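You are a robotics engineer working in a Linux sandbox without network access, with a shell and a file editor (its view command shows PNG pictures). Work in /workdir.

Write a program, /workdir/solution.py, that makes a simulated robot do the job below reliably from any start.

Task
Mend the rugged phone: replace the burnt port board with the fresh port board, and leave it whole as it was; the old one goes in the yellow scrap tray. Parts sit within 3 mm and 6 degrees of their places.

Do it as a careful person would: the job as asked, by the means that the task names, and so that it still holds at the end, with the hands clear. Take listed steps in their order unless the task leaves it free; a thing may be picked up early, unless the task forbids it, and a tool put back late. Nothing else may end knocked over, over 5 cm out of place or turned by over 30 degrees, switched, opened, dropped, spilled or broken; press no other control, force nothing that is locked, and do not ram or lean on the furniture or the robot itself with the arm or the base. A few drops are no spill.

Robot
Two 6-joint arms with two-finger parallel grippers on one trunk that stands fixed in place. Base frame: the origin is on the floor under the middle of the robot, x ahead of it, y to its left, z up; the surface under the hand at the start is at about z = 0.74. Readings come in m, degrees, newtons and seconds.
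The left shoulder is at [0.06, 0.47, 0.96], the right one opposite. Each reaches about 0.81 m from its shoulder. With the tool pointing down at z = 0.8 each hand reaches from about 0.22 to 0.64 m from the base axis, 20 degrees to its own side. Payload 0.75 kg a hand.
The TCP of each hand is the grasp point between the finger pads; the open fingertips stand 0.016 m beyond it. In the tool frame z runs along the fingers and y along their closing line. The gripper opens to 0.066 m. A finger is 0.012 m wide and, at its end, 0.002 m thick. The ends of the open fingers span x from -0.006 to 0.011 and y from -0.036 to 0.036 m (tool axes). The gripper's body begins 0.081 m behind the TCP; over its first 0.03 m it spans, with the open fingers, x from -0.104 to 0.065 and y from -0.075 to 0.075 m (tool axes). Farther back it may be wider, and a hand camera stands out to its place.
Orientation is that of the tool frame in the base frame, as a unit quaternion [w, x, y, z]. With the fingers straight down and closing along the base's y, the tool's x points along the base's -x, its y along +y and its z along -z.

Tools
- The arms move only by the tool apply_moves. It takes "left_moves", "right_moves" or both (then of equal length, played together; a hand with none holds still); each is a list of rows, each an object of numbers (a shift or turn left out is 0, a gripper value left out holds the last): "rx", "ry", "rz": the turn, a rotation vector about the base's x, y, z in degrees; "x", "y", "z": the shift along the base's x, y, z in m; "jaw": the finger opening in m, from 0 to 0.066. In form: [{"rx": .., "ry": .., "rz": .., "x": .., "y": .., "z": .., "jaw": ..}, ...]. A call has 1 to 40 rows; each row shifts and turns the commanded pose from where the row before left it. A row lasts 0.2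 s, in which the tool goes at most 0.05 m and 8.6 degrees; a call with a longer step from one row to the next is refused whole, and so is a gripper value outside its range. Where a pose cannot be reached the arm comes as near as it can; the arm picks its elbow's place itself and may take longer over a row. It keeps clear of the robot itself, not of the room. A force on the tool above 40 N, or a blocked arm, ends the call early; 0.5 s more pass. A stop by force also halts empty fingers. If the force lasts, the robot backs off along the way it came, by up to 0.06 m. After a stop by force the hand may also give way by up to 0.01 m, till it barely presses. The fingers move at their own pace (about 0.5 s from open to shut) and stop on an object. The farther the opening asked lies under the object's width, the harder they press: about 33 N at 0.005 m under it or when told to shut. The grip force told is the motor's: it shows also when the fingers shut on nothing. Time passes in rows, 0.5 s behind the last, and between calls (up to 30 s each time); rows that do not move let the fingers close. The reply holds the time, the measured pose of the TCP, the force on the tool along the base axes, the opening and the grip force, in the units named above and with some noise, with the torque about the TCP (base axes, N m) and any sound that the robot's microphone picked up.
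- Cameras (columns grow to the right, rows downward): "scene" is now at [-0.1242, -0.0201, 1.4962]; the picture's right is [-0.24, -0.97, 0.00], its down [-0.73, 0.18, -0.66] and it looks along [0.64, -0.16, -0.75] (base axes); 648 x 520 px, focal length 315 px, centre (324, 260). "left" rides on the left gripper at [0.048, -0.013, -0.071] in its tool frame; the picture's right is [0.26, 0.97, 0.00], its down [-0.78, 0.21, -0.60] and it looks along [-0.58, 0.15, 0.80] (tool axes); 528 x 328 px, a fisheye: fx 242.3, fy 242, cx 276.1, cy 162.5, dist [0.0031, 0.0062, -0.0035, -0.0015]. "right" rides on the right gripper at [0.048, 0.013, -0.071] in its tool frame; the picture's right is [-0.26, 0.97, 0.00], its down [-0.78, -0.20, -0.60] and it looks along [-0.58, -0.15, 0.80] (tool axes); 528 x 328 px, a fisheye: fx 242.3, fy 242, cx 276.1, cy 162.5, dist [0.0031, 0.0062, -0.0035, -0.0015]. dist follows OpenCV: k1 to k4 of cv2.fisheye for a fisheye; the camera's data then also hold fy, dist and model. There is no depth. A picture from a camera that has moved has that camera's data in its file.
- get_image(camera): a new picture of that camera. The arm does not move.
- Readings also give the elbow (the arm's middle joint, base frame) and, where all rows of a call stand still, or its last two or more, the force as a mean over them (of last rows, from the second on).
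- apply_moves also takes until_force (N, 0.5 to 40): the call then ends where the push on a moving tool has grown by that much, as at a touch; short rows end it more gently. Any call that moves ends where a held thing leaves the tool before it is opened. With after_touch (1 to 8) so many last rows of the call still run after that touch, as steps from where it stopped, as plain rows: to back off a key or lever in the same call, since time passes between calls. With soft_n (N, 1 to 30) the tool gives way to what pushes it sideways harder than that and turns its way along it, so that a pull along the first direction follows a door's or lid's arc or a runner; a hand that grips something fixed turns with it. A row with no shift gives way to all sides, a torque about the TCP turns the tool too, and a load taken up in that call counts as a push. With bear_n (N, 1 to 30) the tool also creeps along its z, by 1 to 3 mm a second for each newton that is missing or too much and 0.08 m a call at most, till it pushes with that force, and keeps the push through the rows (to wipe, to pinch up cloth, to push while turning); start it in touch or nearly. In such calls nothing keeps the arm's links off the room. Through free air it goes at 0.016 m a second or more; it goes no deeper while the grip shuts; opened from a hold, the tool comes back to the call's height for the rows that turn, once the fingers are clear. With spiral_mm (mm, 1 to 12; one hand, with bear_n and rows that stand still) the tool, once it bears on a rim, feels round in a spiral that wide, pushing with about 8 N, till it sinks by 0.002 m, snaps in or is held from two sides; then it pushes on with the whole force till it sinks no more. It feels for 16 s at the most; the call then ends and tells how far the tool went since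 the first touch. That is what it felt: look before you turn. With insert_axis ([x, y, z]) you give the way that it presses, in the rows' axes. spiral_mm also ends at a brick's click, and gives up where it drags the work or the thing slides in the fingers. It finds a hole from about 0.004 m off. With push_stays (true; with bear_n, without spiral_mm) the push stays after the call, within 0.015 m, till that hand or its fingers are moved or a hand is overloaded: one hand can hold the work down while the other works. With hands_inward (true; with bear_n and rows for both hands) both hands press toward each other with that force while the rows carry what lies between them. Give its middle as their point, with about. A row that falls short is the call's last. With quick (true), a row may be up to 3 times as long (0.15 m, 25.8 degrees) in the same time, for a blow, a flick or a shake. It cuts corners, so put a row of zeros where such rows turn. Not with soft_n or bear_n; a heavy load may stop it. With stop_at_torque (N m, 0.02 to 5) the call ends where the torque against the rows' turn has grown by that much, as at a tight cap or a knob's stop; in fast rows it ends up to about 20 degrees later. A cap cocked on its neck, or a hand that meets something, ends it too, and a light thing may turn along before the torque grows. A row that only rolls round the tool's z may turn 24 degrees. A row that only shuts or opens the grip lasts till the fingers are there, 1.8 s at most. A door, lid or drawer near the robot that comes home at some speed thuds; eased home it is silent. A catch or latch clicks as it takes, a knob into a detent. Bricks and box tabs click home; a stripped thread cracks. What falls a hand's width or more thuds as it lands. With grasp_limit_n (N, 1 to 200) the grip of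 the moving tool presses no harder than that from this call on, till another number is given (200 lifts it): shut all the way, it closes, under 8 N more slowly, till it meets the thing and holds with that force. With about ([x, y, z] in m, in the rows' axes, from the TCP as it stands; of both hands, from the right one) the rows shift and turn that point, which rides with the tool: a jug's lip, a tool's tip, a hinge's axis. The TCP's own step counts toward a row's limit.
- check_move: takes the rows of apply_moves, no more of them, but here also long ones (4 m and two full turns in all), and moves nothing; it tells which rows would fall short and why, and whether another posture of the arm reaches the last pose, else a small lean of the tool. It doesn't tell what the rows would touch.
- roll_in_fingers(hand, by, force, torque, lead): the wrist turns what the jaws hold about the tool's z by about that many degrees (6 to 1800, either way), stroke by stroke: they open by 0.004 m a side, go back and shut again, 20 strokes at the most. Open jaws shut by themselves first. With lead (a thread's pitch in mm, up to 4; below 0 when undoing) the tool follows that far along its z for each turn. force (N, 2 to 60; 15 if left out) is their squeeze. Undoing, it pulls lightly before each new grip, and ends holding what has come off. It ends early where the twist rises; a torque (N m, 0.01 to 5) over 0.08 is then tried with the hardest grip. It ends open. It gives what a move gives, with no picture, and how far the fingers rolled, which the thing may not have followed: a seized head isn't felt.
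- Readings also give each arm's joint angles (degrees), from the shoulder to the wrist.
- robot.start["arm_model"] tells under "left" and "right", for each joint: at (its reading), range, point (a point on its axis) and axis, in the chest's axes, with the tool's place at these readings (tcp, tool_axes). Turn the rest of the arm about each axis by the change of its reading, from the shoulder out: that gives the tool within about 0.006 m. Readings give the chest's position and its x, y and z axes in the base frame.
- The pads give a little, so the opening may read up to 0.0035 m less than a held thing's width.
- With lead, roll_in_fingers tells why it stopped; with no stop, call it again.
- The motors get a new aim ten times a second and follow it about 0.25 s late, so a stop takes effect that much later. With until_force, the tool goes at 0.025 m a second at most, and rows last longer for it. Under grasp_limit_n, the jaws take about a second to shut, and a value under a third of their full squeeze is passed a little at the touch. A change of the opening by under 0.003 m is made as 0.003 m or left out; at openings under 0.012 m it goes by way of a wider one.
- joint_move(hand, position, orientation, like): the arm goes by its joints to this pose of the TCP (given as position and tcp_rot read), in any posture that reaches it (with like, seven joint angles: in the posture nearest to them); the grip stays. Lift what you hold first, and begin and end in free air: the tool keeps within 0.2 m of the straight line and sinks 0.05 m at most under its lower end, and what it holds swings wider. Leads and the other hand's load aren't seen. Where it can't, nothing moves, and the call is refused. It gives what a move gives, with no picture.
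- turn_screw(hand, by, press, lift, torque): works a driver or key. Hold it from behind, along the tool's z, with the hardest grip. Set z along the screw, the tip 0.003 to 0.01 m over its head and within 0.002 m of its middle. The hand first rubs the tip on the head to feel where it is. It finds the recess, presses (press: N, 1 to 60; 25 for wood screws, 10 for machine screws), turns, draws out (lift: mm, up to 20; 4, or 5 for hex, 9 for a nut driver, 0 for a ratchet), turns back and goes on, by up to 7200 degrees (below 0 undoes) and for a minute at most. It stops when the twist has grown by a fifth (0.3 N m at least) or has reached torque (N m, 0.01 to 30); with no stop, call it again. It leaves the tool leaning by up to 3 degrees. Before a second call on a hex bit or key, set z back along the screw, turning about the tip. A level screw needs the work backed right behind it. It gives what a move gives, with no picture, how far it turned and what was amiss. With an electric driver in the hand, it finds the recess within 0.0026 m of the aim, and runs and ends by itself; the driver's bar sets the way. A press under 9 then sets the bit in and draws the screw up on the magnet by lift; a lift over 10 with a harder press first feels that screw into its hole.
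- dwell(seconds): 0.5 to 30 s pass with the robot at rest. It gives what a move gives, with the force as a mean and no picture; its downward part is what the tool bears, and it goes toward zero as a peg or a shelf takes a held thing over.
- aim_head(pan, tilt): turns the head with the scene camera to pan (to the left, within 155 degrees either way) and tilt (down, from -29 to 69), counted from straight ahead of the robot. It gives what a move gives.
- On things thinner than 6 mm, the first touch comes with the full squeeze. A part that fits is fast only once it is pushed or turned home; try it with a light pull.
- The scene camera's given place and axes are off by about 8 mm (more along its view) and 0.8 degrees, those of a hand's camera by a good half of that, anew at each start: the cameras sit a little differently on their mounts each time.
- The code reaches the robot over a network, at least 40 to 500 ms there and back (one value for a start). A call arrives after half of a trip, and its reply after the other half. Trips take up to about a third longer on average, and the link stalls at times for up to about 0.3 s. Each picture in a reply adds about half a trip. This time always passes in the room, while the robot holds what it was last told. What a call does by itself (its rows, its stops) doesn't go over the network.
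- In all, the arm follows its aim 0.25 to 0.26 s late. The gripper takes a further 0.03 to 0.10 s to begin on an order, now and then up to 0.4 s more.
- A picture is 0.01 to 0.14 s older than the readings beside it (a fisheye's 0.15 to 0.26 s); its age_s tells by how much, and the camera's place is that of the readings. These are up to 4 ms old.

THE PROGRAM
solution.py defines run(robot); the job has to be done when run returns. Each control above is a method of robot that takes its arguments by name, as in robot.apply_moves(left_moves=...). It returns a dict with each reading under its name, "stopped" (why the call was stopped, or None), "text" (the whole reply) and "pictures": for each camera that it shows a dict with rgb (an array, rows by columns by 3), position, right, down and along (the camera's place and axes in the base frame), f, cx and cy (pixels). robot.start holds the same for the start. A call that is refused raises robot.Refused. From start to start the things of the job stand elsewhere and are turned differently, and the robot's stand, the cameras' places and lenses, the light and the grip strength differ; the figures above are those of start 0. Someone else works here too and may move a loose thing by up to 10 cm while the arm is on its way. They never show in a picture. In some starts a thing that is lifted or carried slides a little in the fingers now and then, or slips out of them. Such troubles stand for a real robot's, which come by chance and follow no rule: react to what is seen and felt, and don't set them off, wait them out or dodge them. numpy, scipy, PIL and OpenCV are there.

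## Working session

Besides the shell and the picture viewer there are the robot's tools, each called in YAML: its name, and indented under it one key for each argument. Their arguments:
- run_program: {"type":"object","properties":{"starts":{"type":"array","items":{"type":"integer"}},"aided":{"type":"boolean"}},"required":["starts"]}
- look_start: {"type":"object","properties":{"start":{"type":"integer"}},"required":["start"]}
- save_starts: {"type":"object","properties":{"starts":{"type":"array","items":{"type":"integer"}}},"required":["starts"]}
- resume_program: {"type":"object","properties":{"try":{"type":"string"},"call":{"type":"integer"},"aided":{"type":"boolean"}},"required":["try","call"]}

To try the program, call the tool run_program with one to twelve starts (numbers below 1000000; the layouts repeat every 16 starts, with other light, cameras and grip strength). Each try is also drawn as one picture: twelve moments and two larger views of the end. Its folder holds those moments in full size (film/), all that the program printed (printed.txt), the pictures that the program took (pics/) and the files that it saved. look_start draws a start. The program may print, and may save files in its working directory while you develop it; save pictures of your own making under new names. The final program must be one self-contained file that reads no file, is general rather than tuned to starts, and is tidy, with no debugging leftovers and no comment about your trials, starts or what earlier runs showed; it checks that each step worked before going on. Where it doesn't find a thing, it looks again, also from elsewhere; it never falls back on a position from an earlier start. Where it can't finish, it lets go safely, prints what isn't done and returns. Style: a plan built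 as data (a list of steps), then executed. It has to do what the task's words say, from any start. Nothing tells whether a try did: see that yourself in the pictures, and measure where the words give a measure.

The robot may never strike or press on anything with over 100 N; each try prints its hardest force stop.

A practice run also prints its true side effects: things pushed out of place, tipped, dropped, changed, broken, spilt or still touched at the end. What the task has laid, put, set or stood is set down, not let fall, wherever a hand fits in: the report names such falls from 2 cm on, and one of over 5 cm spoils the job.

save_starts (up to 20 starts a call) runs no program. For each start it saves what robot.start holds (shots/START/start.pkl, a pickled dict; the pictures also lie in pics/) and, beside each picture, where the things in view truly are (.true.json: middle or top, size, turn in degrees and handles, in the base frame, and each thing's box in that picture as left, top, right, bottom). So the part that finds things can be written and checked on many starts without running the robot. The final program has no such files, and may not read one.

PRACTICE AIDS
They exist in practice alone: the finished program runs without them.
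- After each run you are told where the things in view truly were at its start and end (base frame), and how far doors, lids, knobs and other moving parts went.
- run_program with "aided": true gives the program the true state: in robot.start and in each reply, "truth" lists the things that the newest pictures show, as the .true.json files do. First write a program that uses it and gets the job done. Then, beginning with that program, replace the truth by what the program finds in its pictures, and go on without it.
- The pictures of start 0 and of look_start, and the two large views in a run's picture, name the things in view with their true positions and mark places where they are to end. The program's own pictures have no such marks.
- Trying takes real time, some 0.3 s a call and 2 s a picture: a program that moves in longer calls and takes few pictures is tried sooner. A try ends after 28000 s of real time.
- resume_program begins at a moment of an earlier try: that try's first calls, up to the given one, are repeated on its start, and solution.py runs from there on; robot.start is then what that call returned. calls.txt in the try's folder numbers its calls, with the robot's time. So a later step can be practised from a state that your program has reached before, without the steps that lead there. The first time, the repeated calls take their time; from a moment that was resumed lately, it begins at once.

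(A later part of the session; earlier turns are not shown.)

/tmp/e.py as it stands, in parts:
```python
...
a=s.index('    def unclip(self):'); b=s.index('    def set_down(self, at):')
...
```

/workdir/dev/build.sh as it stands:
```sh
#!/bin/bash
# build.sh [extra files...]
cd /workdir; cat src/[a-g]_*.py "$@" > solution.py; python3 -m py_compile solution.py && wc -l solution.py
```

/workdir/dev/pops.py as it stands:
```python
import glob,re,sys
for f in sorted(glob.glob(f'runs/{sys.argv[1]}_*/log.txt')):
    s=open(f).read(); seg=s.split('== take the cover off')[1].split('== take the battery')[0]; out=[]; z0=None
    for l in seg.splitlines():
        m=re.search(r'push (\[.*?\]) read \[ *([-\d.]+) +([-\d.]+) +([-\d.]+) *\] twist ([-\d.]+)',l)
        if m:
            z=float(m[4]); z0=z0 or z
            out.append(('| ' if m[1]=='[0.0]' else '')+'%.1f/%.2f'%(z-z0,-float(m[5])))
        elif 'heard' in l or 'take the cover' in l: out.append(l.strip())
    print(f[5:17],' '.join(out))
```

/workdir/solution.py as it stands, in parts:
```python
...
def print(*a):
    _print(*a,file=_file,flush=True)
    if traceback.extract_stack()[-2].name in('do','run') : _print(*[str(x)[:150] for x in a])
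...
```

```bash
cd /workdir && cat src/c_vision.py
```

```text
# ---------------------------------------------------------------- pictures

DARK_LEVEL = 15.0
LENS_CIRCLE = 262


class View:
    """One picture with its lens and the camera's pose."""

    def __init__(self, picture):
        self.rgb = np.ascontiguousarray(picture["rgb"])
        self.focal = np.array([picture["f"], picture.get("fy", picture["f"])])
        self.centre = np.array([picture["cx"], picture["cy"]])
        self.dist = picture.get("dist") if picture.get("model") == "fisheye" else None
        axes = np.array([picture["right"], picture["down"], picture["along"]]).T
        self.pose = pose(picture["position"], Rotation.from_matrix(axes).as_matrix())
        self.colour = self.rgb.astype(np.float32) + DARK_LEVEL
        self.clear = np.ones(self.rgb.shape[:2], np.uint8)
        if self.dist is not None:
            v, u = np.indices(self.clear.shape)
            self.clear[np.hypot(u - self.centre[0], v - self.centre[1]) > LENS_CIRCLE] = 0

    def _bend(self, angle):
        k, a2 = self.dist, angle * angle
        return 1 + a2 * (k[0] + a2 * (k[1] + a2 * (k[2] + a2 * k[3])))

    def pixels(self, points):
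        """Pixels of points given in the camera's frame."""
        xy, z = points[..., :2], points[..., 2:]
        if self.dist is None:
            return self.centre + self.focal * xy / np.maximum(z, 1e-6)
        radius = np.linalg.norm(xy, axis=-1, keepdims=True) + 1e-12
        angle = np.arctan2(radius, z)
        return self.centre + self.focal * xy / radius * angle * self._bend(angle)

    def project(self, points):
        return self.pixels(apply(inverse(self.pose), points))

    def rays(self, pixels):
        """Unit directions of pixels, in the camera's frame."""
        xy = (np.asarray(pixels, float) - self.centre) / self.focal
        radius = np.linalg.norm(xy, axis=-1, keepdims=True) + 1e-12
        angle = np.arctan(radius) if self.dist is None else radius
        for _ in range(0 if self.dist is None else 4):
            angle = radius / self._bend(angle)
        return np.concatenate([np.sin(angle) * xy / radius, np.cos(angle)], -1)

    def cover(self, solids):
        """A mask of what some convex solids cover, each given by its corners."""
        covered = np.zeros_like(self.clear)
        for corners in solids:
            cv2.fillConvexPoly(covered, cv2.convexHull(self.project(corners).round().astype(np.int32)), 1)
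        return cv2.dilate(covered, np.ones((3, 3), np.uint8))

    def hide(self, solids):
        self.clear = self.clear * (1 - self.cover(solids))

    def sees(self, pixels):
        return sample(self.clear, pixels, cv2.INTER_NEAREST) > 0


def sample(image, pixels, mode=cv2.INTER_LINEAR):
    """The image's values at an array of pixel places; zero outside of it."""
    flat = np.asarray(pixels, np.float32).reshape(-1, 2)
    padded = np.zeros(((len(flat) // 1024 + 1) * 1024, 2), np.float32)
    padded[:len(flat)] = flat
    values = cv2.remap(image, padded.reshape(-1, 1024, 2), None, mode)
    values = values.reshape(len(padded), *image.shape[2:])[:len(flat)]
    return values.reshape(np.shape(pixels)[:-1] + image.shape[2:])


# ---------------------------------------------------------------- shapes and their edges

SIDE_SHADE = 0.5
FAINT_STEP = 0.16
SEARCH_CELLS = 110
COLOUR_WEIGHT = np.eye(3) - 0.5 / 3
FIXED = spread(0, 0)
FLAT = spread((1, 1, 0), (0, 0, 1))
ASKEW = spread(4, 7)

Match = namedtuple("Match", "share count")
Marks = namedtuple("Marks", "points normals steps tangents", defaults=[None])


def outline(width, length, radius):
    """Points 2 mm apart round a rectangle with rounded corners, and the tangents there."""
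    def middles(run):
        count = max(round(run / (2 * MM)), 0)
        return (np.arange(count) + 0.5) / max(count, 1)

    points, tangents, half = [], [], np.array([width, length]) / 2
    for out in np.array([[1, 0], [0, 1], [-1, 0], [0, -1]]):
        along = np.array([-out[1], out[0]])
        run = 2 * (abs(along) @ half - radius)
        for share in middles(run):
            points.append(out * half + along * run * (share - 0.5))
            tangents.append(along)
        for a in middles(radius * np.pi / 2) * np.pi / 2:
            points.append((out + along) * (half - radius) + radius * (out * np.cos(a) + along * np.sin(a)))
            tangents.append(along * np.cos(a) - out * np.sin(a))
    return np.array(points), np.array(tangents)


class Shape:
    """A solid built of upright blocks, with points along its edges."""

    def __init__(self, blocks):
        solid = [block for block in blocks if "hollow" not in block]
        self.blocks = np.array([block[:7] for block in solid], float) * MM
        self.colours = np.array([COLOURS[block[7]] for block in solid], float)
        points, tangents, self.solids = [], [], []
        for block in blocks:
            x, y, width, length, radius, bottom, top = np.array(block[:7]) * MM
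            ring, along = outline(width, length, radius)
            rings = [np.c_[ring + (x, y), np.full(len(ring), z)] for z in (top, bottom)]
            self.solids.append(np.vstack(rings))
            for edge in rings[:0 if "plain" in block else 2 if "foot" in block else 1]:
                points.append(edge)
                tangents.append(np.c_[along, np.zeros(len(ring))])
        self.points, self.tangents = np.vstack(points), np.vstack(tangents)
        self.size = abs(np.vstack(self.solids)).max(0)
        self.blur, self.shade = (2, 1) if any("soft" in block for block in blocks) else (1, SIDE_SHADE)

    def cast(self, origin, rays):
        """Distance and colour of what each ray meets first."""
        x, y, width, length, radius, bottom, top = self.blocks.T
        half = np.c_[width, length, top - bottom] / 2
        start = origin - np.c_[x, y, (top + bottom) / 2]
        rays = np.where(abs(rays) < 1e-9, 1e-9, rays)
        middle, reach = -start / rays[:, None], half / abs(rays)[:, None]
        enter, leave = middle - reach, (middle + reach).min(-1)
        depth, level = enter.max(-1), enter.argmax(-1) == 2
        depth[(depth > leave) | (leave < 0)] = np.inf
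        i, j = np.nonzero(np.isfinite(depth))
        hit = start[j, :2] + rays[i, :2] * depth[i, j, None]
        inner = half[j, :2] - radius[j, None]
        corner = (abs(hit) > inner).all(1) & (np.linalg.norm(abs(hit) - inner, axis=1) > radius[j])
        i, j, off = i[corner], j[corner], (hit - np.sign(hit) * inner)[corner]
        a, b = (rays[i, :2] ** 2).sum(1), (off * rays[i, :2]).sum(1)
        root = b * b - a * ((off ** 2).sum(1) - radius[j] ** 2)
        farther = depth[i, j] - (b + np.sqrt(np.maximum(root, 0))) / a
        depth[i, j] = np.where((root > 0) & (b < 0) & (farther < leave[i, j]), farther, np.inf)
        level[i, j] = False
        rows, first = np.arange(len(rays)), depth.argmin(1)
        return depth[rows, first], self.colours[first] * np.where(level[rows, first], 1, self.shade)[:, None]


class Fingers:
    """The fingers at some opening, in the hand's frame, whose origin lies between their tips."""

    blur = 1

    def __init__(self, width):
        sides, half = [np.array([1, side, 1]) * MM for side in (-1, 1)], np.array([0, width / 2 / MM, 0])
        points, tangents = [], []
        for side in sides:
            for start, end, count in FINGER_EDGES:
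                points.append((np.linspace(start, end, count) + half) * side)
                tangents.append(np.tile(np.subtract(start, end) * side * side[1], (count, 1)))
        self.points, tangents = np.vstack(points), np.vstack(tangents)
        self.tangents = tangents / np.linalg.norm(tangents, axis=1, keepdims=True)
        cuts = np.array(FINGER_CUTS, float)
        cuts = np.vstack([np.linspace(cuts[0], cuts[1], 6)[:-1], cuts[1:]])
        rings = np.stack([cuts[:, [x, y, 0]] for x in (1, 2) for y in (3, 4)], 1) + half
        self.solids = [pair * side for side in sides for pair in np.concatenate([rings[1:], rings[:-1]], 1)]


class Body:
    """A shape at a pose in the work frame. While it is held, it is known by the marks on its face."""

    def __init__(self, shape, at, name=None):
        self.shape, self.pose, self.name, self.marks = shape, at, name, None

    def solids(self):
        return [apply(self.pose, corners) for corners in self.shape.solids]


def cast(bodies, origin, rays):
    """Distance and colour that the bodies, or the bench behind them, show along some rays."""
    depth, colour = np.full(len(rays), np.inf), np.tile(np.array(COLOURS["bench"], float), (len(rays), 1))
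    for body in bodies:
        d, c = body.shape.cast(apply(inverse(body.pose), origin), rays @ body.pose[:3, :3])
        colour[d < depth] = c[d < depth]
        depth = np.minimum(depth, d)
    return depth, colour


def heights(bodies, places):
    """The height of the bodies, or of the bench, at some places."""
    origin = places.mean(0) + (0, 0, 50)
    rays = (places - origin) / np.linalg.norm(places - origin, axis=1, keepdims=True)
    return np.maximum(origin[2] + cast(bodies, origin, rays)[0] * rays[:, 2], BENCH_Z)


def shape_marks(view, body, bodies, anywhere=False):
    """The points on a body's edges that a view should show, with the step in colour across each."""
    local = inverse(view.pose) @ body.pose
    index = np.nonzero(view.sees(view.pixels(apply(local, body.shape.points))) | anywhere)[0]
    points, tangents = body.shape.points[index], body.shape.tangents[index]
    seen = apply(local, points)
    pixels = view.pixels(seen)
    along = view.pixels(apply(local, points + tangents * 0.1 * MM)) - pixels
    normals = along[:, ::-1] * (1, -1) / (np.linalg.norm(along, axis=1, keepdims=True) + 1e-12)
    rays = view.rays(np.vstack([pixels, pixels + normals, pixels - normals]))
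    depth, colour = cast(bodies, view.pose[:3, 3], rays @ view.pose[:3, :3].T)
    if isinstance(body.shape, Fingers):
        colour[2 * len(index):] = COLOURS["black"]
    tones = np.log(colour + DARK_LEVEL).reshape(3, -1, 3)
    steps = (tones[1] - tones[2]) @ COLOUR_WEIGHT
    keep = depth[:len(index)] > np.linalg.norm(seen, axis=1) - 0.3 * MM
    keep &= np.linalg.norm(steps, axis=1) > FAINT_STEP
    return Marks(points[keep], normals[keep], steps[keep], tangents[keep])


def face_marks(view, body):
    """The sharpest edges that a picture shows within a body's outline, as points on that body; None if too few."""
    def on_body(pixels):
        local = inverse(body.pose) @ view.pose
        rays = view.rays(pixels) @ local[:3, :3].T
        return local[:3, 3] + rays * body.shape.cast(local[:3, 3], rays)[0][:, None]

    inside = view.cover(body.solids())
    inside[inside > 0] = np.isfinite(on_body(np.argwhere(inside)[:, ::-1])[:, 2])
    inside = cv2.erode(inside, np.ones((7, 7), np.uint8)) * cv2.erode(view.clear, np.ones((3, 3), np.uint8))
    tone = np.log(cv2.GaussianBlur(view.colour, (0, 0), 1.0))
    dx, dy = ((cv2.Sobel(tone.mean(2), -1, *order) * 1000).astype(np.int16) for order in ((1, 0), (0, 1)))
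    v, u = np.nonzero(cv2.Canny(dx, dy, 350, 500, L2gradient=True) * inside)
    if len(v) < 40:
        return None
    pixels, normals = np.c_[u, v], np.c_[dx[v, u], dy[v, u]] / np.hypot(dx[v, u], dy[v, u])[:, None]
    steps = (sample(tone, pixels + 1.5 * normals) - sample(tone, pixels - 1.5 * normals)) @ COLOUR_WEIGHT
    sizes = np.linalg.norm(steps, axis=1)
    best = np.argsort(-sizes)[:min(400, (sizes > 0.35 * np.percentile(sizes, 90)).sum())]
    edges = Edges(view, body, Marks(on_body(pixels[best]), normals[best], steps[best]))
    edges.find(2)
    keep = (edges.weights > 0) & (abs(edges.errors()) < 1)
    return Marks(on_body(edges.targets[keep]), edges.normals[keep], steps[best][keep])


def edges_of(view, body, bodies):
    return Edges(view, body, body.marks or shape_marks(view, body, bodies))


class Edges:
    """The marks of a body in a view."""

    def __init__(self, view, body, marks):
        self.view, self.body, self.points, self.normals = view, body, marks.points, marks.normals
        self.pixels = view.project(apply(body.pose, self.points))
        self.sizes = np.linalg.norm(marks.steps, axis=1)
        self.filters = (marks.steps / self.sizes[:, None]) @ COLOUR_WEIGHT

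    def find(self, reach):
        """Seek each edge along its normal; notes its place and how strong it is there."""
        view, offsets = self.view, np.arange(-2 * reach - 4, 2 * reach + 5) / 2
        across = self.pixels[:, None] + offsets[:, None] * self.normals[:, None]
        along = self.normals[:, None, ::-1] * (1, -1)
        colours = sum(sample(view.colour, across + s * along) for s in (-1, 0, 1)) / 3 + 1e-3
        steps = (colours[:, 4:] + colours[:, 3:-1] - colours[:, 1:-3] - colours[:, :-4]) * 0.75
        clear, offsets, colours = view.sees(across), offsets[2:-2], colours[:, 2:-2]
        steps[~(clear[:, 4:] & clear[:, :-4])] = 0
        rise = np.einsum("nkc,nc->nk", steps / np.maximum(colours, DARK_LEVEL), self.filters)
        peak = (rise[:, 1:-1] >= rise[:, 2:]) & (rise[:, 1:-1] > rise[:, :-2])
        merit = np.minimum(rise[:, 1:-1] / self.sizes[:, None], 0.8) * (1 - 0.4 * abs(offsets[1:-1]) / reach)
        rows, best = np.arange(len(rise)), np.where(peak, merit, -1).argmax(1) + 1
        strength = rise[rows, best] * peak[rows, best - 1]
        self.weights = (strength > np.maximum(0.2 * self.sizes, FAINT_STEP / 2)) * np.clip(strength / 0.5, 0, 1)
        plain = np.einsum("nkc,nc->nk", steps, self.filters / np.maximum(colours[rows, best], DARK_LEVEL))
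        near = abs(np.arange(len(offsets)) - best[:, None]) <= 2
        best = np.where(near, plain, -np.inf)[:, 1:-1].argmax(1) + 1
        low, top, high = plain[rows, best - 1], plain[rows, best], plain[rows, best + 1]
        fine = np.clip((high - low) / np.maximum(2 * (2 * top - low - high), 1e-6), -1, 1) / 2
        self.targets = self.pixels + (offsets[best] + fine)[:, None] * self.normals

    def errors(self):
        return ((self.view.project(apply(self.body.pose, self.points)) - self.targets) * self.normals).sum(1)

    def scores(self, steps, blur, by_camera=False):
        """How well the picture shows the edges after each of some steps of the body, or turns of the camera."""
        view, local, scores = self.view, inverse(self.view.pose) @ self.body.pose, []
        tone, across = np.log(cv2.GaussianBlur(view.colour, (0, 0), blur)), self.normals * blur * 1.3
        for chunk in np.array_split(steps, len(steps) // 1000 + 1):
            turns = Rotation.from_rotvec(chunk[:, 3:]).as_matrix()
            pixels = view.pixels(apply(local, self.points) @ turns if by_camera else
                                 apply(local, self.points @ turns.transpose(0, 2, 1) + chunk[:, None, :3]))
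            rise = np.einsum("knc,nc->kn", sample(tone, pixels + across) - sample(tone, pixels - across), self.filters)
            clear = view.sees(pixels + 1.5 * across) & view.sees(pixels - 1.5 * across)
            scores.append((np.clip(rise / self.sizes, -0.3, 0.6) * clear).sum(1))
        return np.concatenate(scores)


def slopes(view, local, points, normals):
    """How far points move along their normals in the picture as their frame is nudged."""
    seen = apply(local, points)
    pixels = view.pixels(seen)
    rates = np.stack([((view.pixels(seen + axis * 1e-6) - pixels) * normals).sum(1) / 1e-6
                      for axis in local[:3, :3].T], 1)
    return np.c_[rates, np.cross(points, rates)]


def fit(views, bodies, loose, reaches=(6, 4, 2, 2), priors=None):
    """Move the cameras and the bodies in loose, each within its doubt, till their edges meet the pictures'.

    Returns, for each of these bodies, the share of its edge points that agree and the number in sight.
    """
    things, fitted = list(loose), [thing for thing in loose if thing not in views]
    priors = [(priors or {}).get(thing, thing.pose) for thing in things]
    sigma = np.concatenate([np.maximum(loose[thing], 1e-7) for thing in things])
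    for reach in reaches:
        edges = [edges_of(view, body, bodies) for view in views for body in fitted]
        for e in edges:
            e.find(max(reach, 2 * e.body.shape.blur))
        for width in (reach, reach / 2, max(reach / 3, 0.8), max(reach / 4, 0.6)):
            matrix = np.diag(sigma ** -2)
            vector = np.concatenate([as_step(inverse(p) @ t.pose) for p, t in zip(priors, things)]) / sigma ** 2
            for e in edges:
                errors, local = e.errors(), inverse(e.view.pose) @ e.body.pose
                rows = np.zeros((len(errors), len(sigma)))
                for k, thing in enumerate(things):
                    if thing is e.body:
                        rows[:, 6 * k:6 * k + 6] = slopes(e.view, local, e.points, e.normals)
                    elif thing is e.view:
                        rows[:, 6 * k:6 * k + 6] = -slopes(e.view, np.eye(4), apply(local, e.points), e.normals)
                weights = e.weights / (e.body.shape.blur ** 2 + (errors / width) ** 2) ** 2
                matrix += rows.T @ (rows * weights[:, None])
                vector += rows.T @ (errors * weights)
            for thing, step in zip(things, -np.linalg.solve(matrix, vector).reshape(-1, 6)):
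                thing.pose = thing.pose @ nudge(step)
    agree = {body: np.concatenate([(abs(e.errors()) < 1.2 * body.shape.blur) & (e.weights > 0)
                                   for e in edges if e.body is body]) for body in fitted}
    return {body: Match(a.sum() / max(len(a), 1), len(a)) for body, a in agree.items()}


def best_step(steps, scores):
    """The step with the highest score; of steps that are nearly as good, the shortest."""
    lengths = ((steps / np.maximum(abs(steps).max(0), 1e-9)) ** 2).sum(1)
    return nudge(steps[(scores - 0.02 * lengths * (abs(scores).max() + 1)).argmax()])


def snap(view, bodies, marks, steps):
    """Turn the camera by that of some steps after which the edges of the bodies in marks show best."""
    scores = sum(edges_of(view, body, bodies).scores(steps, 2.0, by_camera=True) for body in marks)
    view.pose = view.pose @ best_step(steps, scores)


def scan(views, bodies, body, steps):
    """Move a body by that of some steps, in its own frame, after which its edges show best."""
    scores = sum(edges_of(view, body, bodies).scores(steps, 1.5) for view in views)
    body.pose = body.pose @ best_step(steps, scores)


def seek(view, shape, likely, turned=180):
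    """The level poses, best first, at which a picture shows a shape's edges. Those near a likely one count more."""
    cell = np.clip(shape.size[:2].min() / 12, 1.4 * MM, 4 * MM)
    margin, span = int(np.linalg.norm(shape.size[:2]) / cell) + 3, 2 * SEARCH_CELLS + 1
    area = grid(*[(SEARCH_CELLS + margin + 0.5) * cell] * 2, cell) + likely[:3, 3]
    ways = np.linalg.norm(area - likely[:3, 3], axis=-1)[margin:-margin, margin:-margin]
    tone, plans, found = np.log(cv2.GaussianBlur(view.colour, (0, 0), 0.7)), {}, []
    for height in set(shape.points[:, 2]):
        pixels = view.project(area + (0, 0, height))
        plan = np.where(view.sees(pixels)[..., None], sample(tone, pixels), np.nan)
        plans[height] = cv2.GaussianBlur(plan, (3, 3), 0)
    for yaw in range(-turned, turned, 6):
        body = Body(shape, likely @ flat_pose(0, 0, 0, yaw))
        scores = -np.float32(ways / (16 * cell) + 4 * abs(yaw) / turned)
        marks, rotation = shape_marks(view, body, [body], anywhere=True), body.pose[:2, :2].T
        edges = Edges(view, body, marks)
        places = edges.points[:, :2] @ rotation / cell + margin
        sides = marks.tangents[:, 1::-1] * (-1.3, 1.3) @ rotation
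        for k in np.linspace(0, len(places) - 1, 70).astype(int):
            corners = np.rint([places[k] + sides[k], places[k] - sides[k]]).astype(int)
            one, other = (plans[edges.points[k, 2]][y:y + span, x:x + span] for x, y in corners)
            rise = cv2.transform(one - other, edges.filters[k:k + 1] / edges.sizes[k])
            scores += np.nan_to_num(np.clip(rise, -0.3, 0.5))
        for _ in range(3):
            _, score, _, (column, row) = cv2.minMaxLoc(scores)
            cv2.circle(scores, (column, row), margin // 2, -99, -1)
            found.append((score, pose(area[row + margin, column + margin], body.pose[:3, :3])))
    best = []
    for _, at in sorted(found, key=lambda entry: -entry[0]):
        steps = [gap(at, other) for other in best]
        if len(best) < 6 and all(np.linalg.norm(step[:2]) > 15 * MM or abs(step[5]) > 45 * DEG for step in steps):
            best.append(at)
    return best
```

```bash
cd /workdir && cat dev/hooks.py | head -120; python3 dev/pops.py 049 | cut -c1-200 | grep -A40 'start62' | head -70
```

```text
# ---- dev hooks
import pickle, time, traceback
np.set_printoptions(precision=2, suppress=True, linewidth=220)
LOG=[]; SET=[]; JOB=[]
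_print=print; _file=open('log.txt','w')
def print(*a):
    _print(*a,file=_file,flush=True)
    if traceback.extract_stack()[-2].name in('do','run') : _print(*[str(x)[:150] for x in a])
def mm(t): return as_step(t)/spread(1,1)
KEY={'fresh board':'fresh port board','burnt board':'burnt port board','speaker':'speaker module','battery':'large battery','cover':'orange back cover','phone':'rugged phone','tray':'yellow scrap tray','board rest':'board rest'}
def _wrap(cls,name,f):
    old=getattr(cls,name); setattr(cls,name,lambda self,*a,**k: f(old,self,*a,**k))
class Spy:
    def __init__(s,r): s.r=r; s.last=None; s.truth=None; s.calls=0
    def __getattr__(s,n):
        f=getattr(s.r,n)
        if n in('start','Refused'): return f
        def g(**k):
            s.calls+=1; out=f(**k)
            s.force=out.get('right_force',getattr(s,'__dict__').get('force'))
            if n=='get_image': s.last=out['pictures'][k['camera']]; s.truth=out.get('truth')
            for l in out.get('text','').splitlines():
                if l.startswith('heard'): print('      ',l)
            if out.get('stopped'): print('       STOP',out['stopped'])
            return out
        return g
def _look(old,h,**k):
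    c=h.correction; g=h.grip; t=time.process_time(); v=old(h,**k); T=h.bench.things; ph=inverse(T['phone'].pose)
    who=[f.name for f in traceback.extract_stack()[:-2] if f.name not in('<lambda>','_look','look','sight','attempt','do','_do','run','<module>')][-1]
    print(f'{h.arm.time:5.0f} #{h.robot.calls} L{len(LOG)} {who} tips',mm(ph@h.pose)[:3].round(1),'dc',((h.correction-c)/spread(1,1)).round(1),' '.join(f'{b.name[:4]}:{m.share:.2f}/{m.count}' for b,m in h.matches.items() if m.count>=12))
    if h.held: print('        ','SLID' if g is not h.grip else 'held',mm(inverse(h.grip))[:3].round(1),'at',mm(ph@h.held.pose).round(1),'w',h.arm.width,[(t['centre'],t['yaw'],t['tilt']) for t in h.robot.truth or [] if t['name']==KEY[h.held.name]] or '')
    record(h,v,who); return v
def record(h,v,tag):
    pic=dict(h.robot.last); pic['rgb']=cv2.imencode('.png',pic['rgb'])[1]
    LOG.append(dict(tag=tag,call=h.robot.calls,pic=pic,pose=v.pose,truth=h.robot.truth,things={n:(b.pose.copy(),None) for n,b in h.bench.things.items()},read=h.arm.read,width=h.arm.width,mount=h.mount,correction=h.correction,held=h.held and h.held.name,grip=h.grip,heard=list(h.arm.heard),middle=h.bench.middle,last_seen=dict(h.bench.last_seen)))
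_wrap(Hand,'look',_look)
def _settle(old,a,target,frame,within,tries):
    SET.clear(); SET.append((target,frame)); old(a,target,frame,within,tries)
    if len(SET)>1: print('         settle',' '.join(SET[1:]),'->',(gap(target@frame,a.read@frame)/spread(1,1)).round(1),'wind %.1f'%(np.linalg.norm(a.jacobian[:3]@(a.offset-a.free_offset))/MM))
    SET.clear()
_wrap(Arm,'settle',_settle)
def _mv(tag):
    def f(old,a,*args):
        if SET: SET.append(tag+'%.1f,%.1f,%.1f,%.1f'%tuple((gap(SET[0][0]@SET[0][1],a.read@SET[0][1])/spread(1,1))[[0,1,2,5]]))
        old(a,*args)
    return f
_wrap(Arm,'hop',_mv('H')); _wrap(Arm,'trim',_mv(''))
def _push(old,a,step,rows=1):
    old(a,step,rows)
    if not SET: print('         push',(np.asarray(step)[[2,5]]/(MM,DEG)).round(1) if len(step)==6 else [0.0],'read',(a.read[:3,3]/MM).round(1),'twist',a.twist,'w',a.width,a.robot.force)
_wrap(Arm,'push',_push)
def _do(old,j,step):
    print(f'== {step.words} (t={j.arm.time:.0f}, call {j.robot.calls})'); return old(j,step)
_wrap(Job,'do',_do)
def _refit(old,b,view,body):
    m=old(b,view,body); print('         '+old.__name__,body.name,f'{m.share:.2f}/{m.count}' if isinstance(m,Match) else f'{m:.2f}/0',mm(inverse(b.things['phone'].pose)@body.pose).round(1),[(t['centre'],t['yaw'],t['tilt']) for t in JOB[0].robot.truth or [] if t['name']==KEY[body.name] and old.__name__!='refit'] or ''); return m
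_wrap(Bench,'refit',_refit); _wrap(Bench,'refit_askew',_refit)
def _locate(old,b,view,name,*a):
    r=old(b,view,name,*a); print('      locate',name,r and mm(b.things[name].pose).round(1)); return r
_wrap(Bench,'locate',_locate)
def _letgo(old,h,at):
    if h.held: print('         RELEASE',h.held.name,(gap(h.held.pose,at)/spread(1,1)).round(2))
    old(h,at)
_wrap(Hand,'let_go',_letgo)
def _cal(old,h,p):
    r=old(h,p); print('      mount',r,(gap(h.mount,MOUNT)/spread(1,1)).round(1)); return r
_wrap(Hand,'calibrate',_cal)
def _mp(old,b,view,*a):
    r=old(b,view,*a); print('      match_phone',None if r is None else mm(r).round(1)); return r
_wrap(Bench,'match_phone',_mp)
def _init(old,j,robot): old(j,robot); JOB.append(j)
_wrap(Job,'__init__',_init)
_run=run
def save():
    j=JOB[0]; pickle.dump(dict(looks=LOG,clearance=j.bench.clearance,model=j.robot.start['arm_model'],scene=getattr(j,'scene',None) and j.scene.pose),open('looks.pkl','wb'))
def resume(robot,run,index):
    D=pickle.load(open(f'/workdir/runs/{run}/looks.pkl','rb')); L=D['looks'][index]; robot.start['arm_model']=D['model']
    j=Job(Spy(robot)); b,h=j.bench,j.hand; b.clearance,b.middle,b.last_seen=D['clearance'],L['middle'],L['last_seen']
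    for n,(at,d) in L['things'].items(): b.put(n,at)
    h.mount,h.correction,j.arm.heard=L['mount'],L['correction'],L['heard']
    h.fixes=[(l['read'],l['correction']) for l in D['looks'][:index+1]]
    if L['held']: h.held,h.grip=b.things[L['held']],L['grip']
    j.arm.anchor(); return j
def run(robot):
    try: main(Spy(robot))
    except Exception: print(traceback.format_exc()); _print('DEV CRASH',traceback.format_exc()[-250:])
    finally: save()
main=_run
049_start62/ | 0.0/-0.00 1.2/0.57 | 0.3/-0.26 0.2/0.21 0.1/0.68 0.2/0.67 0.2/0.68 0.3/0.70 0.4/0.70 0.4/0.67 1.0/0.54 1.5/0.48 | -0.4/0.18 -0.3/0.76 -0.3/0.69 -0.2/0.69 -0.1/0.77 0.0/0.78 2.5/0.40 tak
049_start63/ | 0.0/0.02 0.0/0.54 0.1/1.02 heard: pop 1.3/0.74
```

```bash
cd /workdir && grep -n -A75 '== take the cover off' runs/049_start62/log.txt | cut -c1-190
```

```text
38:== take the cover off (t=26, call 17)
39-   30 #20 L4 take tips [ 3.2  5.3 53.6] dc [ 2.5 -4.4 -0.8 -0.6 -1.1 -0.5] hold:1.00/197 phon:0.92/203 cove:0.99/316 tray:0.41/17
40-   33 #22 L5 take tips [-1.6 10.7 32.6] dc [ 0.1  0.  -0.2  0.   0.   0. ] hold:0.99/201 phon:0.93/196 cove:0.99/305 tray:0.00/17
41-         settle 1.4,0.6,1.0,0.1 -> [ 0.7 -0.2  0.9 -0.   0.   0.1] wind 0.0
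42-   35 #24 L6 take tips [-0.7 11.4 32.7] dc [ 0.2 -0.2  0.  -0.  -0.  -0. ] hold:0.99/200 phon:0.92/202 cove:0.99/306 tray:0.00/17
43-   37 #26 L7 take tips [-0.7 11.4 26. ] dc [-0.2 -0.2 -0.1 -0.   0.1  0. ] hold:0.99/197 phon:0.94/193 cove:0.99/302 tray:0.00/17
44-         settle H0.6,0.0,-2.2,0.1 H-0.9,-0.4,1.3,0.1 H-0.4,-0.1,1.2,0.1 H-0.1,-0.1,1.9,0.1 H1.1,0.9,1.1,0.0 -> [ 0.1 -0.6  0.1 -0.1 -0.   0.1] wind 2.0
45-         settle H0.3,0.5,-2.3,0.0 -> [ 0.7  0.6 -0.   0.1 -0.   0.1] wind 2.1
46-   50 #36 L8 hold tips [-0.6 11.7 22.1] dc [ 0.   0.1  0.2  0.  -0.1 -0. ] hold:0.89/190 phon:0.94/217 cove:0.97/279 tray:0.00/17
47-         push [0.0] read [ 505.3 -127.4  787.2] twist 0.0 w 0.0508 [5.3, 3.5, 0.1]
48-         push [0.  1.5] read [ 505.1 -127.5  788.4] twist -0.57 w 0.0508 [1.5, 2.0, -0.2]
49-         push [0.0] read [ 506.2 -126.3  787.5] twist 0.26 w 0.051 [-18.6, -17.8, 5.7]
50-         push [0.  1.5] read [ 506.5 -126.1  787.4] twist -0.21 w 0.051 [-20.5, -19.4, 8.1]
51-         push [0.  1.1] read [ 506.5 -126.1  787.3] twist -0.68 w 0.051 [-16.8, -14.3, 7.1]
52-         push [2.5 0. ] read [ 506.5 -126.1  787.4] twist -0.67 w 0.051 [-18.2, -16.2, 5.7]
53-         push [2.5 0. ] read [ 506.5 -126.2  787.4] twist -0.68 w 0.051 [-17.8, -15.3, 3.7]
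54-         push [2.5 0. ] read [ 506.4 -126.2  787.5] twist -0.7 w 0.051 [-15.1, -15.0, 0.7]
55-         push [2.5 0. ] read [ 506.4 -126.1  787.6] twist -0.7 w 0.051 [-14.4, -12.4, -1.5]
56-         push [2.5 0. ] read [ 506.4 -126.1  787.6] twist -0.67 w 0.051 [-13.5, -12.2, -3.2]
57-         push [2.5 0. ] read [ 506.6 -126.4  788.2] twist -0.54 w 0.051 [-11.0, -10.9, -5.9]
58-         push [1.5 0. ] read [ 506.5 -126.4  788.7] twist -0.48 w 0.051 [-10.9, -10.1, -5.6]
59-         push [0.0] read [ 505.  -127.8  786.8] twist -0.18 w 0.0508 [7.9, 8.1, 4.3]
60-         push [0.  1.5] read [ 505.1 -127.9  786.9] twist -0.76 w 0.0508 [0.4, 4.2, 0.5]
61-         push [2.5 0. ] read [ 505.1 -127.9  786.9] twist -0.69 w 0.0508 [1.0, 4.5, 0.0]
62-         push [2.5 0. ] read [ 505.  -127.9  787. ] twist -0.69 w 0.051 [2.7, 4.3, -0.5]
63-         push [2.5 0. ] read [ 505.  -128.1  787.1] twist -0.77 w 0.0508 [12.1, 12.5, 0.0]
64-         push [2.5 0. ] read [ 505.  -128.1  787.2] twist -0.78 w 0.051 [11.1, 12.4, -1.2]
65-         push [2.5 0. ] read [ 503.9 -127.9  789.7] twist -0.4 w 0.051 [2.0, 5.3, -5.9]
66-         RELEASE cover [-0.22  0.53  0.   -0.    0.    0.06]
67-take the cover off: the cover didn't come off
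68-   96 #71 L9 take tips [ 0.2 10.4 53.1] dc [-0.1  0.  -0.1  0.   0.1 -0.1] hold:1.00/205 phon:0.90/201 cove:0.98/313 tray:0.36/22
69-   99 #73 L10 take tips [ 0.8 11.2 37. ] dc [ 0.  -0.  -0.1  0.  -0.   0. ] hold:0.99/198 phon:0.91/163 cove:0.99/308 tray:0.00/14
70-         settle H-1.8,0.3,-3.4,-0.1 -> [ 0.  -0.2 -1.3 -0.2 -0.  -0. ] wind 0.4
71-  101 #75 L11 take tips [-1.  11.7 34.9] dc [ 0.   0.1 -0.1  0.1 -0.   0. ] hold:0.98/200 phon:0.91/158 cove:0.99/306 tray:0.00/16
72-  104 #77 L12 take tips [-1.3 13.1 22.7] dc [-0.1 -0.   0.1 -0.  -0.   0.1] hold:0.98/198 phon:0.91/166 cove:0.97/301 tray:0.00/18
73-         settle H1.1,-1.4,1.1,-0.1 H0.5,-0.1,1.7,-0.1 -> [ 0.3 -0.3  0.1  0.1  0.  -0.1] wind 0.7
74-         settle H0.5,-1.4,-1.7,-0.0 H-1.6,0.5,-2.1,-0.0 H0.2,0.9,0.8,-0.0 -> [ 0.4  0.7  0.8  0.  -0.2 -0. ] wind 0.9
75-  116 #86 L13 hold tips [ 0.2 11.6 21.1] dc [-0.   0.   0.2 -0.1 -0.   0.1] hold:1.00/188 phon:0.92/200 cove:0.99/281 tray:0.00/17
76-         push [0.0] read [ 505.4 -127.9  786.2] twist -0.05 w 0.051 [5.0, 5.4, 0.1]
77-         push [0.  1.5] read [ 505.7 -127.6  786.5] twist -0.59 w 0.051 [-4.5, -1.2, 0.5]
78-         push [0.  1.5] read [ 505.8 -127.6  786.6] twist -0.94 w 0.051 [2.5, 2.6, -0.5]
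79-         push [2.5 0. ] read [ 505.8 -127.6  786.6] twist -0.97 w 0.051 [1.6, 3.1, -2.3]
80-       heard: pop
81-         push [2.5 0. ] read [ 505.7 -127.7  786.8] twist -0.76 w 0.051 [1.9, 3.7, -2.2]
82-  126 #94 L14 take tips [-1.2 11.7 32.8] dc [ 0.2  0.  -0.2 -0.   0.  -0. ] cove:0.97/271 hold:0.99/115 phon:0.87/119 tray:0.00/17
83-         held [ 0.5 -7.8 14.1] at [-1.7 19.4 18.7 -0.1  0.4 -0. ] w 0.051 [([0.499, -0.116, 0.78], 180.0, 0)]
84-  134 #98 L15 lay_aside tips [  99.2 -132.9   49.8] dc [0. 0. 0. 0. 0. 0.] cove:0.89/281
85-         held [ 0.5 -7.8 14.1] at [ 102.8 -125.9   35.7    0.1   -0.3  -29.9] w 0.051 [([0.603, -0.264, 0.797], 150.0, 1)]
86-  137 #100 L16 set_down tips [  97.6 -130.8   10.5] dc [0. 0. 0. 0. 0. 0.] cove:0.95/281
87-         held [ 0.5 -7.8 14.1] at [ 101.  -123.7   -3.6    0.1   -0.1  -29.6] w 0.051 [([0.601, -0.262, 0.758], 150.0, 1)]
88-  139 #102 L17 set_down tips [  96.9 -131.2    5.1] dc [0. 0. 0. 0. 0. 0.] cove:0.98/281
89-         held [ 0.5 -7.8 14.1] at [ 100.3 -124.2   -9.    -0.2    0.1  -29.6] w 0.051 [([0.6, -0.262, 0.752], 150.0, 1)]
90-         RELEASE cover [ 0.    0.    0.97 -0.14  0.12  0.  ]
91-  143 #105 L18 set_down tips [  95.9 -131.8   46.8] dc [ 0.3 -0.1  0.4 -0.7 -0.2  0.4] cove:1.00/319
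92-== take the battery out (t=143, call 105)
93-  149 #108 L19 take tips [-2.8  7.9 47.5] dc [-0.9  0.7 -0.3  1.   0.9 -0.5] hold:0.98/176 phon:0.88/585 cove:0.99/73 batt:0.89/206 spea:0.82/51 burn:0.83/66 tray:1.00/24 boar:1.00/115 fr
94-  151 #110 L20 take tips [ 0.   5.7 21.4] dc [-0.1 -0.1  0.1  0.   0.   0. ] hold:0.99/168 phon:0.84/517 cove:1.00/65 batt:0.91/206 spea:0.92/52 burn:0.87/45 tray:1.00/13 boar:1.00/44 fre
95-  151 #111 L21 take tips [ 0.   5.7 21.5] dc [-0.  -0.   0.1  0.   0.  -0. ] hold:0.99/168 phon:0.84/515 cove:1.00/65 batt:0.91/206 spea:0.98/51 burn:0.91/45 tray:1.00/13 boar:1.00/44 fre
96-  154 #113 L22 take tips [-0.1  5.6 13.8] dc [ 0.2  0.2 -0.1  0.  -0.  -0. ] hold:0.98/164 phon:0.82/508 cove:1.00/61 batt:0.89/206 spea:0.92/53 burn:0.85/46 boar:1.00/38
97-         settle H-0.2,0.5,-2.4,-0.1 H-1.7,-0.6,-1.3,-0.1 -> [-0.6  0.5 -0.6  0.   0.1 -0.1] wind 0.8
98-         settle H0.0,0.6,-3.7,-0.1 H-0.3,0.4,-1.1,0.3 H-0.2,-0.2,0.8,-0.1 -> [-0.3  0.2  0.8  0.   0.  -0.1] wind 0.8
99-  165 #122 L23 hold tips [0.1 5.6 8.9] dc [ 0.1 -0.   0.  -0.1 -0.  -0. ] hold:0.99/143 phon:0.80/463 cove:1.00/60 batt:0.95/188 spea:0.98/50 burn:0.85/47 boar:1.00/35 fres:0.36/25
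100-  168 #124 L24 take tips [-0.2  5.2 21. ] dc [ 0.  -0.1 -0.   0.   0.  -0.1] batt:1.00/395 hold:0.99/138 phon:0.85/416 cove:1.00/65 spea:0.79/24 burn:0.80/25 tray:0.93/15 boar:1.00/54 fr
101-         held [ -0.1 -12.5   1.9] at [-0.2 17.7 19.1 -0.1  0.3  0. ] w 0.0471 [([0.5, -0.118, 0.775], 180.0, 0)]
102-  175 #127 L25 lay_aside tips [ -44.8 -158.1   38.6] dc [-0.3 -2.3  0.9 -0.3 -0.2  0.2] batt:1.00/395 hold:0.93/245 phon:0.86/259 cove:1.00/328 spea:0.95/19 tray:0.94/47
103-         held [ -0.1 -12.5   1.9] at [ -32.7 -154.8   36.8   -0.1   -0.6  -74.5] w 0.0471 [([0.467, -0.288, 0.791], 106.0, 1)]
104-  178 #129 L26 set_down tips [ -48.1 -153.1   -2.8] dc [-0.7  0.4 -0.4  0.2  0.1  0. ] batt:1.00/395 hold:0.99/196 cove:0.98/389 tray:0.81/36
105-         held [ -0.1 -12.5   1.9] at [ -36.1 -149.8   -4.8   -0.4    0.4  -74.2] w 0.0471 [([0.464, -0.284, 0.75], 106.0, 0)]
106-  180 #131 L27 set_down tips [ -46.1 -155.    -7. ] dc [ 0.1  0.  -0.  -0.  -0.   0. ] batt:1.00/395 hold:0.98/179 cove:0.97/394 tray:0.77/31
107-         held [ -0.1 -12.5   1.9] at [ -34.  -151.7   -8.9   -0.2    0.   -74.4] w 0.0471 [([0.467, -0.286, 0.746], 106.0, 1)]
108-         RELEASE battery [ 0.    0.    1.08 -0.14  0.16 -0.  ]
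109-  184 #134 L28 set_down tips [ -44.9 -154.2   48.7] dc [ 0.4 -0.1 -0.1  0.  -0.1 -0. ] hold:0.96/313 phon:0.87/229 cove:0.99/395 batt:0.94/206 tray:0.98/51
110-== take the speaker out (t=184, call 134)
111-  188 #137 L29 take tips [-18.6  65.6  49.7] dc [0.4 2.  1.  0.2 0.1 0.2] hold:0.88/304 phon:0.80/958 cove:0.98/84 batt:0.91/192 spea:0.71/91 burn:0.78/65 tray:0.95/92
112-  190 #139 L30 take tips [-16.4  60.1  22.9] dc [-0.1 -0.   0.  -0.   0.   0. ] hold:0.87/289 phon:0.81/781 cove:0.94/35 batt:0.95/166 spea:0.79/80 burn:0.84/61 tray:0.93/60
113-         settle H-0.5,2.0,-1.5,0.5 -> [-0.4  0.2 -1.  -0.2 -0.1  0.1] wind 0.3
```

```bash
cd /workdir && for r in 043 044 045 046 047 048 049; do python3 dev/pops.py $r 2>/dev/null | cut -c1-170; done | head -70
```

```text
043_start35/ 
043_start44/ 
043_start45/ 
043_start46/ 
043_start47/ 
043_start51/ 
044_start35/ | 0.0/-0.02 0.0/-0.01 0.0/-0.01 0.2/0.11 0.4/0.08 0.6/-0.01 heard: pop 3.1/0.07
044_start44/ | 0.0/-0.06 0.3/0.12 0.4/0.15 0.5/0.17 0.6/0.19 0.8/0.24 0.9/0.20 3.2/0.18 | 0.7/-0.33 0.8/0.22 0.8/0.73 0.8/0.70 0.9/0.72 0.9/0.65 1.1/0.68 1.2/0.70 1.4/0.6
044_start45/ | 0.0/-0.02 0.1/-0.01 0.2/-0.00 heard: pop 0.5/-0.00
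044_start46/ | 0.0/-0.00 heard: pop 0.2/0.03
044_start47/ | 0.0/-0.01 0.0/0.04 0.1/-0.00 0.1/0.05 heard: pop 0.5/0.05
044_start51/ | 0.0/-0.02 0.1/0.01 1.5/0.03 | 0.6/-0.30 0.6/0.43 0.6/0.45 0.8/0.46 heard: pop 1.2/0.34
046_start0/l | 0.0/-0.00 0.0/0.53 0.0/0.85 -0.1/0.82 0.0/0.83 0.0/0.82 heard: pop 3.7/0.09
046_start1/l | 0.0/0.07 0.1/0.52 0.1/1.00 0.1/0.97 0.2/0.96 0.3/0.92 heard: pop 0.5/0.71 take the cover off: the cover slipped out of the fingers take the cover off: the 
046_start2/l | 0.0/-0.03 -0.1/0.39 0.1/1.06 0.1/0.99 0.5/0.82 heard: pop 1.6/0.88 take the cover off: the cover slipped out of the fingers
046_start3/l | 0.0/-0.01 0.0/0.75 0.0/0.69 -0.1/0.98 -0.1/0.98 heard: pop 0.3/0.79 take the cover off: the cover slipped out of the fingers
046_start4/l | 0.0/0.01 0.3/0.51 -0.2/0.97 -0.2/0.94 -0.1/0.95 0.0/0.85 0.0/0.84 heard: pop 0.5/0.36
046_start5/l | 0.0/0.03 0.3/0.53 0.4/0.89 0.4/0.88 0.5/0.84 0.8/0.86 heard: pop 3.2/0.29
047_start10/ | 0.0/-0.05 -0.1/0.32 -0.1/0.95 -0.1/0.97 0.1/0.96 0.1/0.94 0.3/0.85 heard: pop 3.0/0.35 take the cover off: the cover slipped out of the fingers take the co
047_start11/ | 0.0/0.05 0.2/0.47 -0.1/0.92 0.0/0.92 0.0/0.89 0.0/0.88 0.1/0.88 0.3/0.87 heard: pop 6.7/0.11 take the cover off: the cover slipped out of the fingers
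047_start6/l | 0.0/-0.02 0.0/0.61 0.1/0.95 0.1/0.89 0.2/0.88 0.4/0.84 0.9/0.66 heard: pop 2.3/0.78 take the cover off: the cover slipped out of the fingers
047_start7/l | 0.0/-0.04 0.0/0.54 0.0/0.93 -0.1/0.84 0.0/0.88 -0.1/0.81 heard: pop 0.5/0.85 take the cover off: the cover slipped out of the fingers
047_start8/l | 0.0/0.04 0.3/0.60 heard: pop 1.3/0.88
047_start9/l | 0.0/0.01 -0.1/0.62 -0.1/0.97 heard: pop 0.1/0.64 take the cover off: the cover slipped out of the fingers take the cover off: a pose is out of reach take t
048_start10/ | 0.0/-0.02 0.1/0.44 heard: pop 0.1/0.89 take the cover off: the cover slipped out of the fingers
048_start12/ | 0.0/-0.02 -0.2/0.44 -0.1/0.98 heard: pop 1.5/0.71
048_start13/ | 0.0/-0.01 0.0/0.46 0.0/1.01 0.1/0.98 0.1/0.98 0.3/0.96 0.3/0.90 1.0/0.72 1.4/1.11 heard: pop take the cover off: the cover slipped out of the fingers
048_start14/ | 0.0/-0.01 0.2/0.45 0.3/0.94 heard: pop 0.3/0.69
048_start8/l | 0.0/-0.02 0.2/0.56 0.1/0.94 0.1/0.93 0.2/0.95 0.9/0.78 heard: pop 3.8/0.12 take the cover off: the cover slipped out of the fingers
048_start9/l | 0.0/-0.04 0.0/0.65 0.0/0.96 0.1/0.95 0.2/0.81 0.3/0.92 0.3/0.91 heard: pop 3.6/0.15 take the cover off: the cover slipped out of the fingers
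049_start48/ | 0.0/0.02 0.0/0.36 -0.1/1.00 -0.1/0.94 0.0/0.92 heard: pop 3.3/0.26
049_start53/ | 0.0/0.01 0.0/0.51 0.1/0.95 0.1/0.97 heard: pop 1.9/0.73
049_start54/ | 0.0/-0.01 0.2/0.47 0.2/0.94 0.2/0.91 heard: pop 1.4/0.67
049_start55/ | 0.0/0.02 -0.1/0.56 0.0/1.14 -0.2/1.09 -0.2/1.06 -0.2/1.07 -0.1/1.06 heard: pop 1.6/0.45
049_start56/ | 0.0/-0.03 0.0/0.47 -0.1/0.93 0.1/0.87 heard: pop 1.7/0.63
049_start58/ | 0.0/0.06 0.0/0.47 heard: pop 0.0/0.95
049_start59/ | 0.0/0.05 0.0/0.59 -0.1/0.95 -0.1/0.91 0.0/0.89 0.1/0.88 0.2/0.84 heard: pop 3.6/0.33
049_start60/ | 0.0/-0.01 0.0/0.52 0.5/1.09 0.6/1.04 0.5/1.09 heard: pop 1.3/0.79
049_start61/ | 0.0/0.01 0.0/0.69 0.2/0.76 heard: pop 1.3/0.88
049_start62/ | 0.0/-0.00 1.2/0.57 | 0.3/-0.26 0.2/0.21 0.1/0.68 0.2/0.67 0.2/0.68 0.3/0.70 0.4/0.70 0.4/0.67 1.0/0.54 1.5/0.48 | -0.4/0.18 -0.3/0.76 -0.3/0.69 -0.2/0.69 -
049_start63/ | 0.0/0.02 0.0/0.54 0.1/1.02 heard: pop 1.3/0.74
```

```bash
cd /workdir && cat dev/ed.py && dev/build.sh && python3 - <<'E'
import ast,re,collections
s=open('solution.py').read(); t=ast.parse(s)
defs=[]
for n in ast.walk(t):
    if isinstance(n,(ast.FunctionDef,ast.ClassDef)): defs.append(n.name)
for n in t.body:
    if isinstance(n,ast.Assign):
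        for x in n.targets:
            if isinstance(x,ast.Name): defs.append(x.id)
for d in defs:
    c=len(re.findall(r'\b'+d+r'\b',s))
    if c<2: print('unused',d)
# unused attrs
attrs=collections.Counter(n.attr for n in ast.walk(t) if isinstance(n,ast.Attribute) and isinstance(n.ctx,ast.Load))
for n in ast.walk(t):
    if isinstance(n,ast.Attribute) and isinstance(n.ctx,ast.Store) and n.attr not in attrs: print('attr never read',n.attr,n.lineno)
# unused locals/args
for f in ast.walk(t):
    if isinstance(f,ast.FunctionDef):
        loads={n.id for n in ast.walk(f) if isinstance(n,ast.Name) and isinstance(n.ctx,ast.Load)}
        st={n.id for n in ast.walk(f) if isinstance(n,ast.Name) and isinstance(n.ctx,ast.Store)}|{a.arg for a in f.args.args}
        for x in st-loads-{'_','self'}: print('unused local',f.name,x)
for c in re.findall(r'"(\w+)": \(\d+, \d+, \d+\)',s):
    if s.count('"'+c+'"')<2: print('colour',c)
E
```

```text
def sub(path, old, new, count=1):
    s=open(path).read()
    assert old in s, (path, old)
    open(path,'w').write(s.replace(old,new,count))
A,B,C,D,E,F,G=[f'/workdir/src/{n}.py' for n in 'a_geom b_model c_vision d_arm e_bench f_hand g_job'.split()]
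1488 solution.py
```

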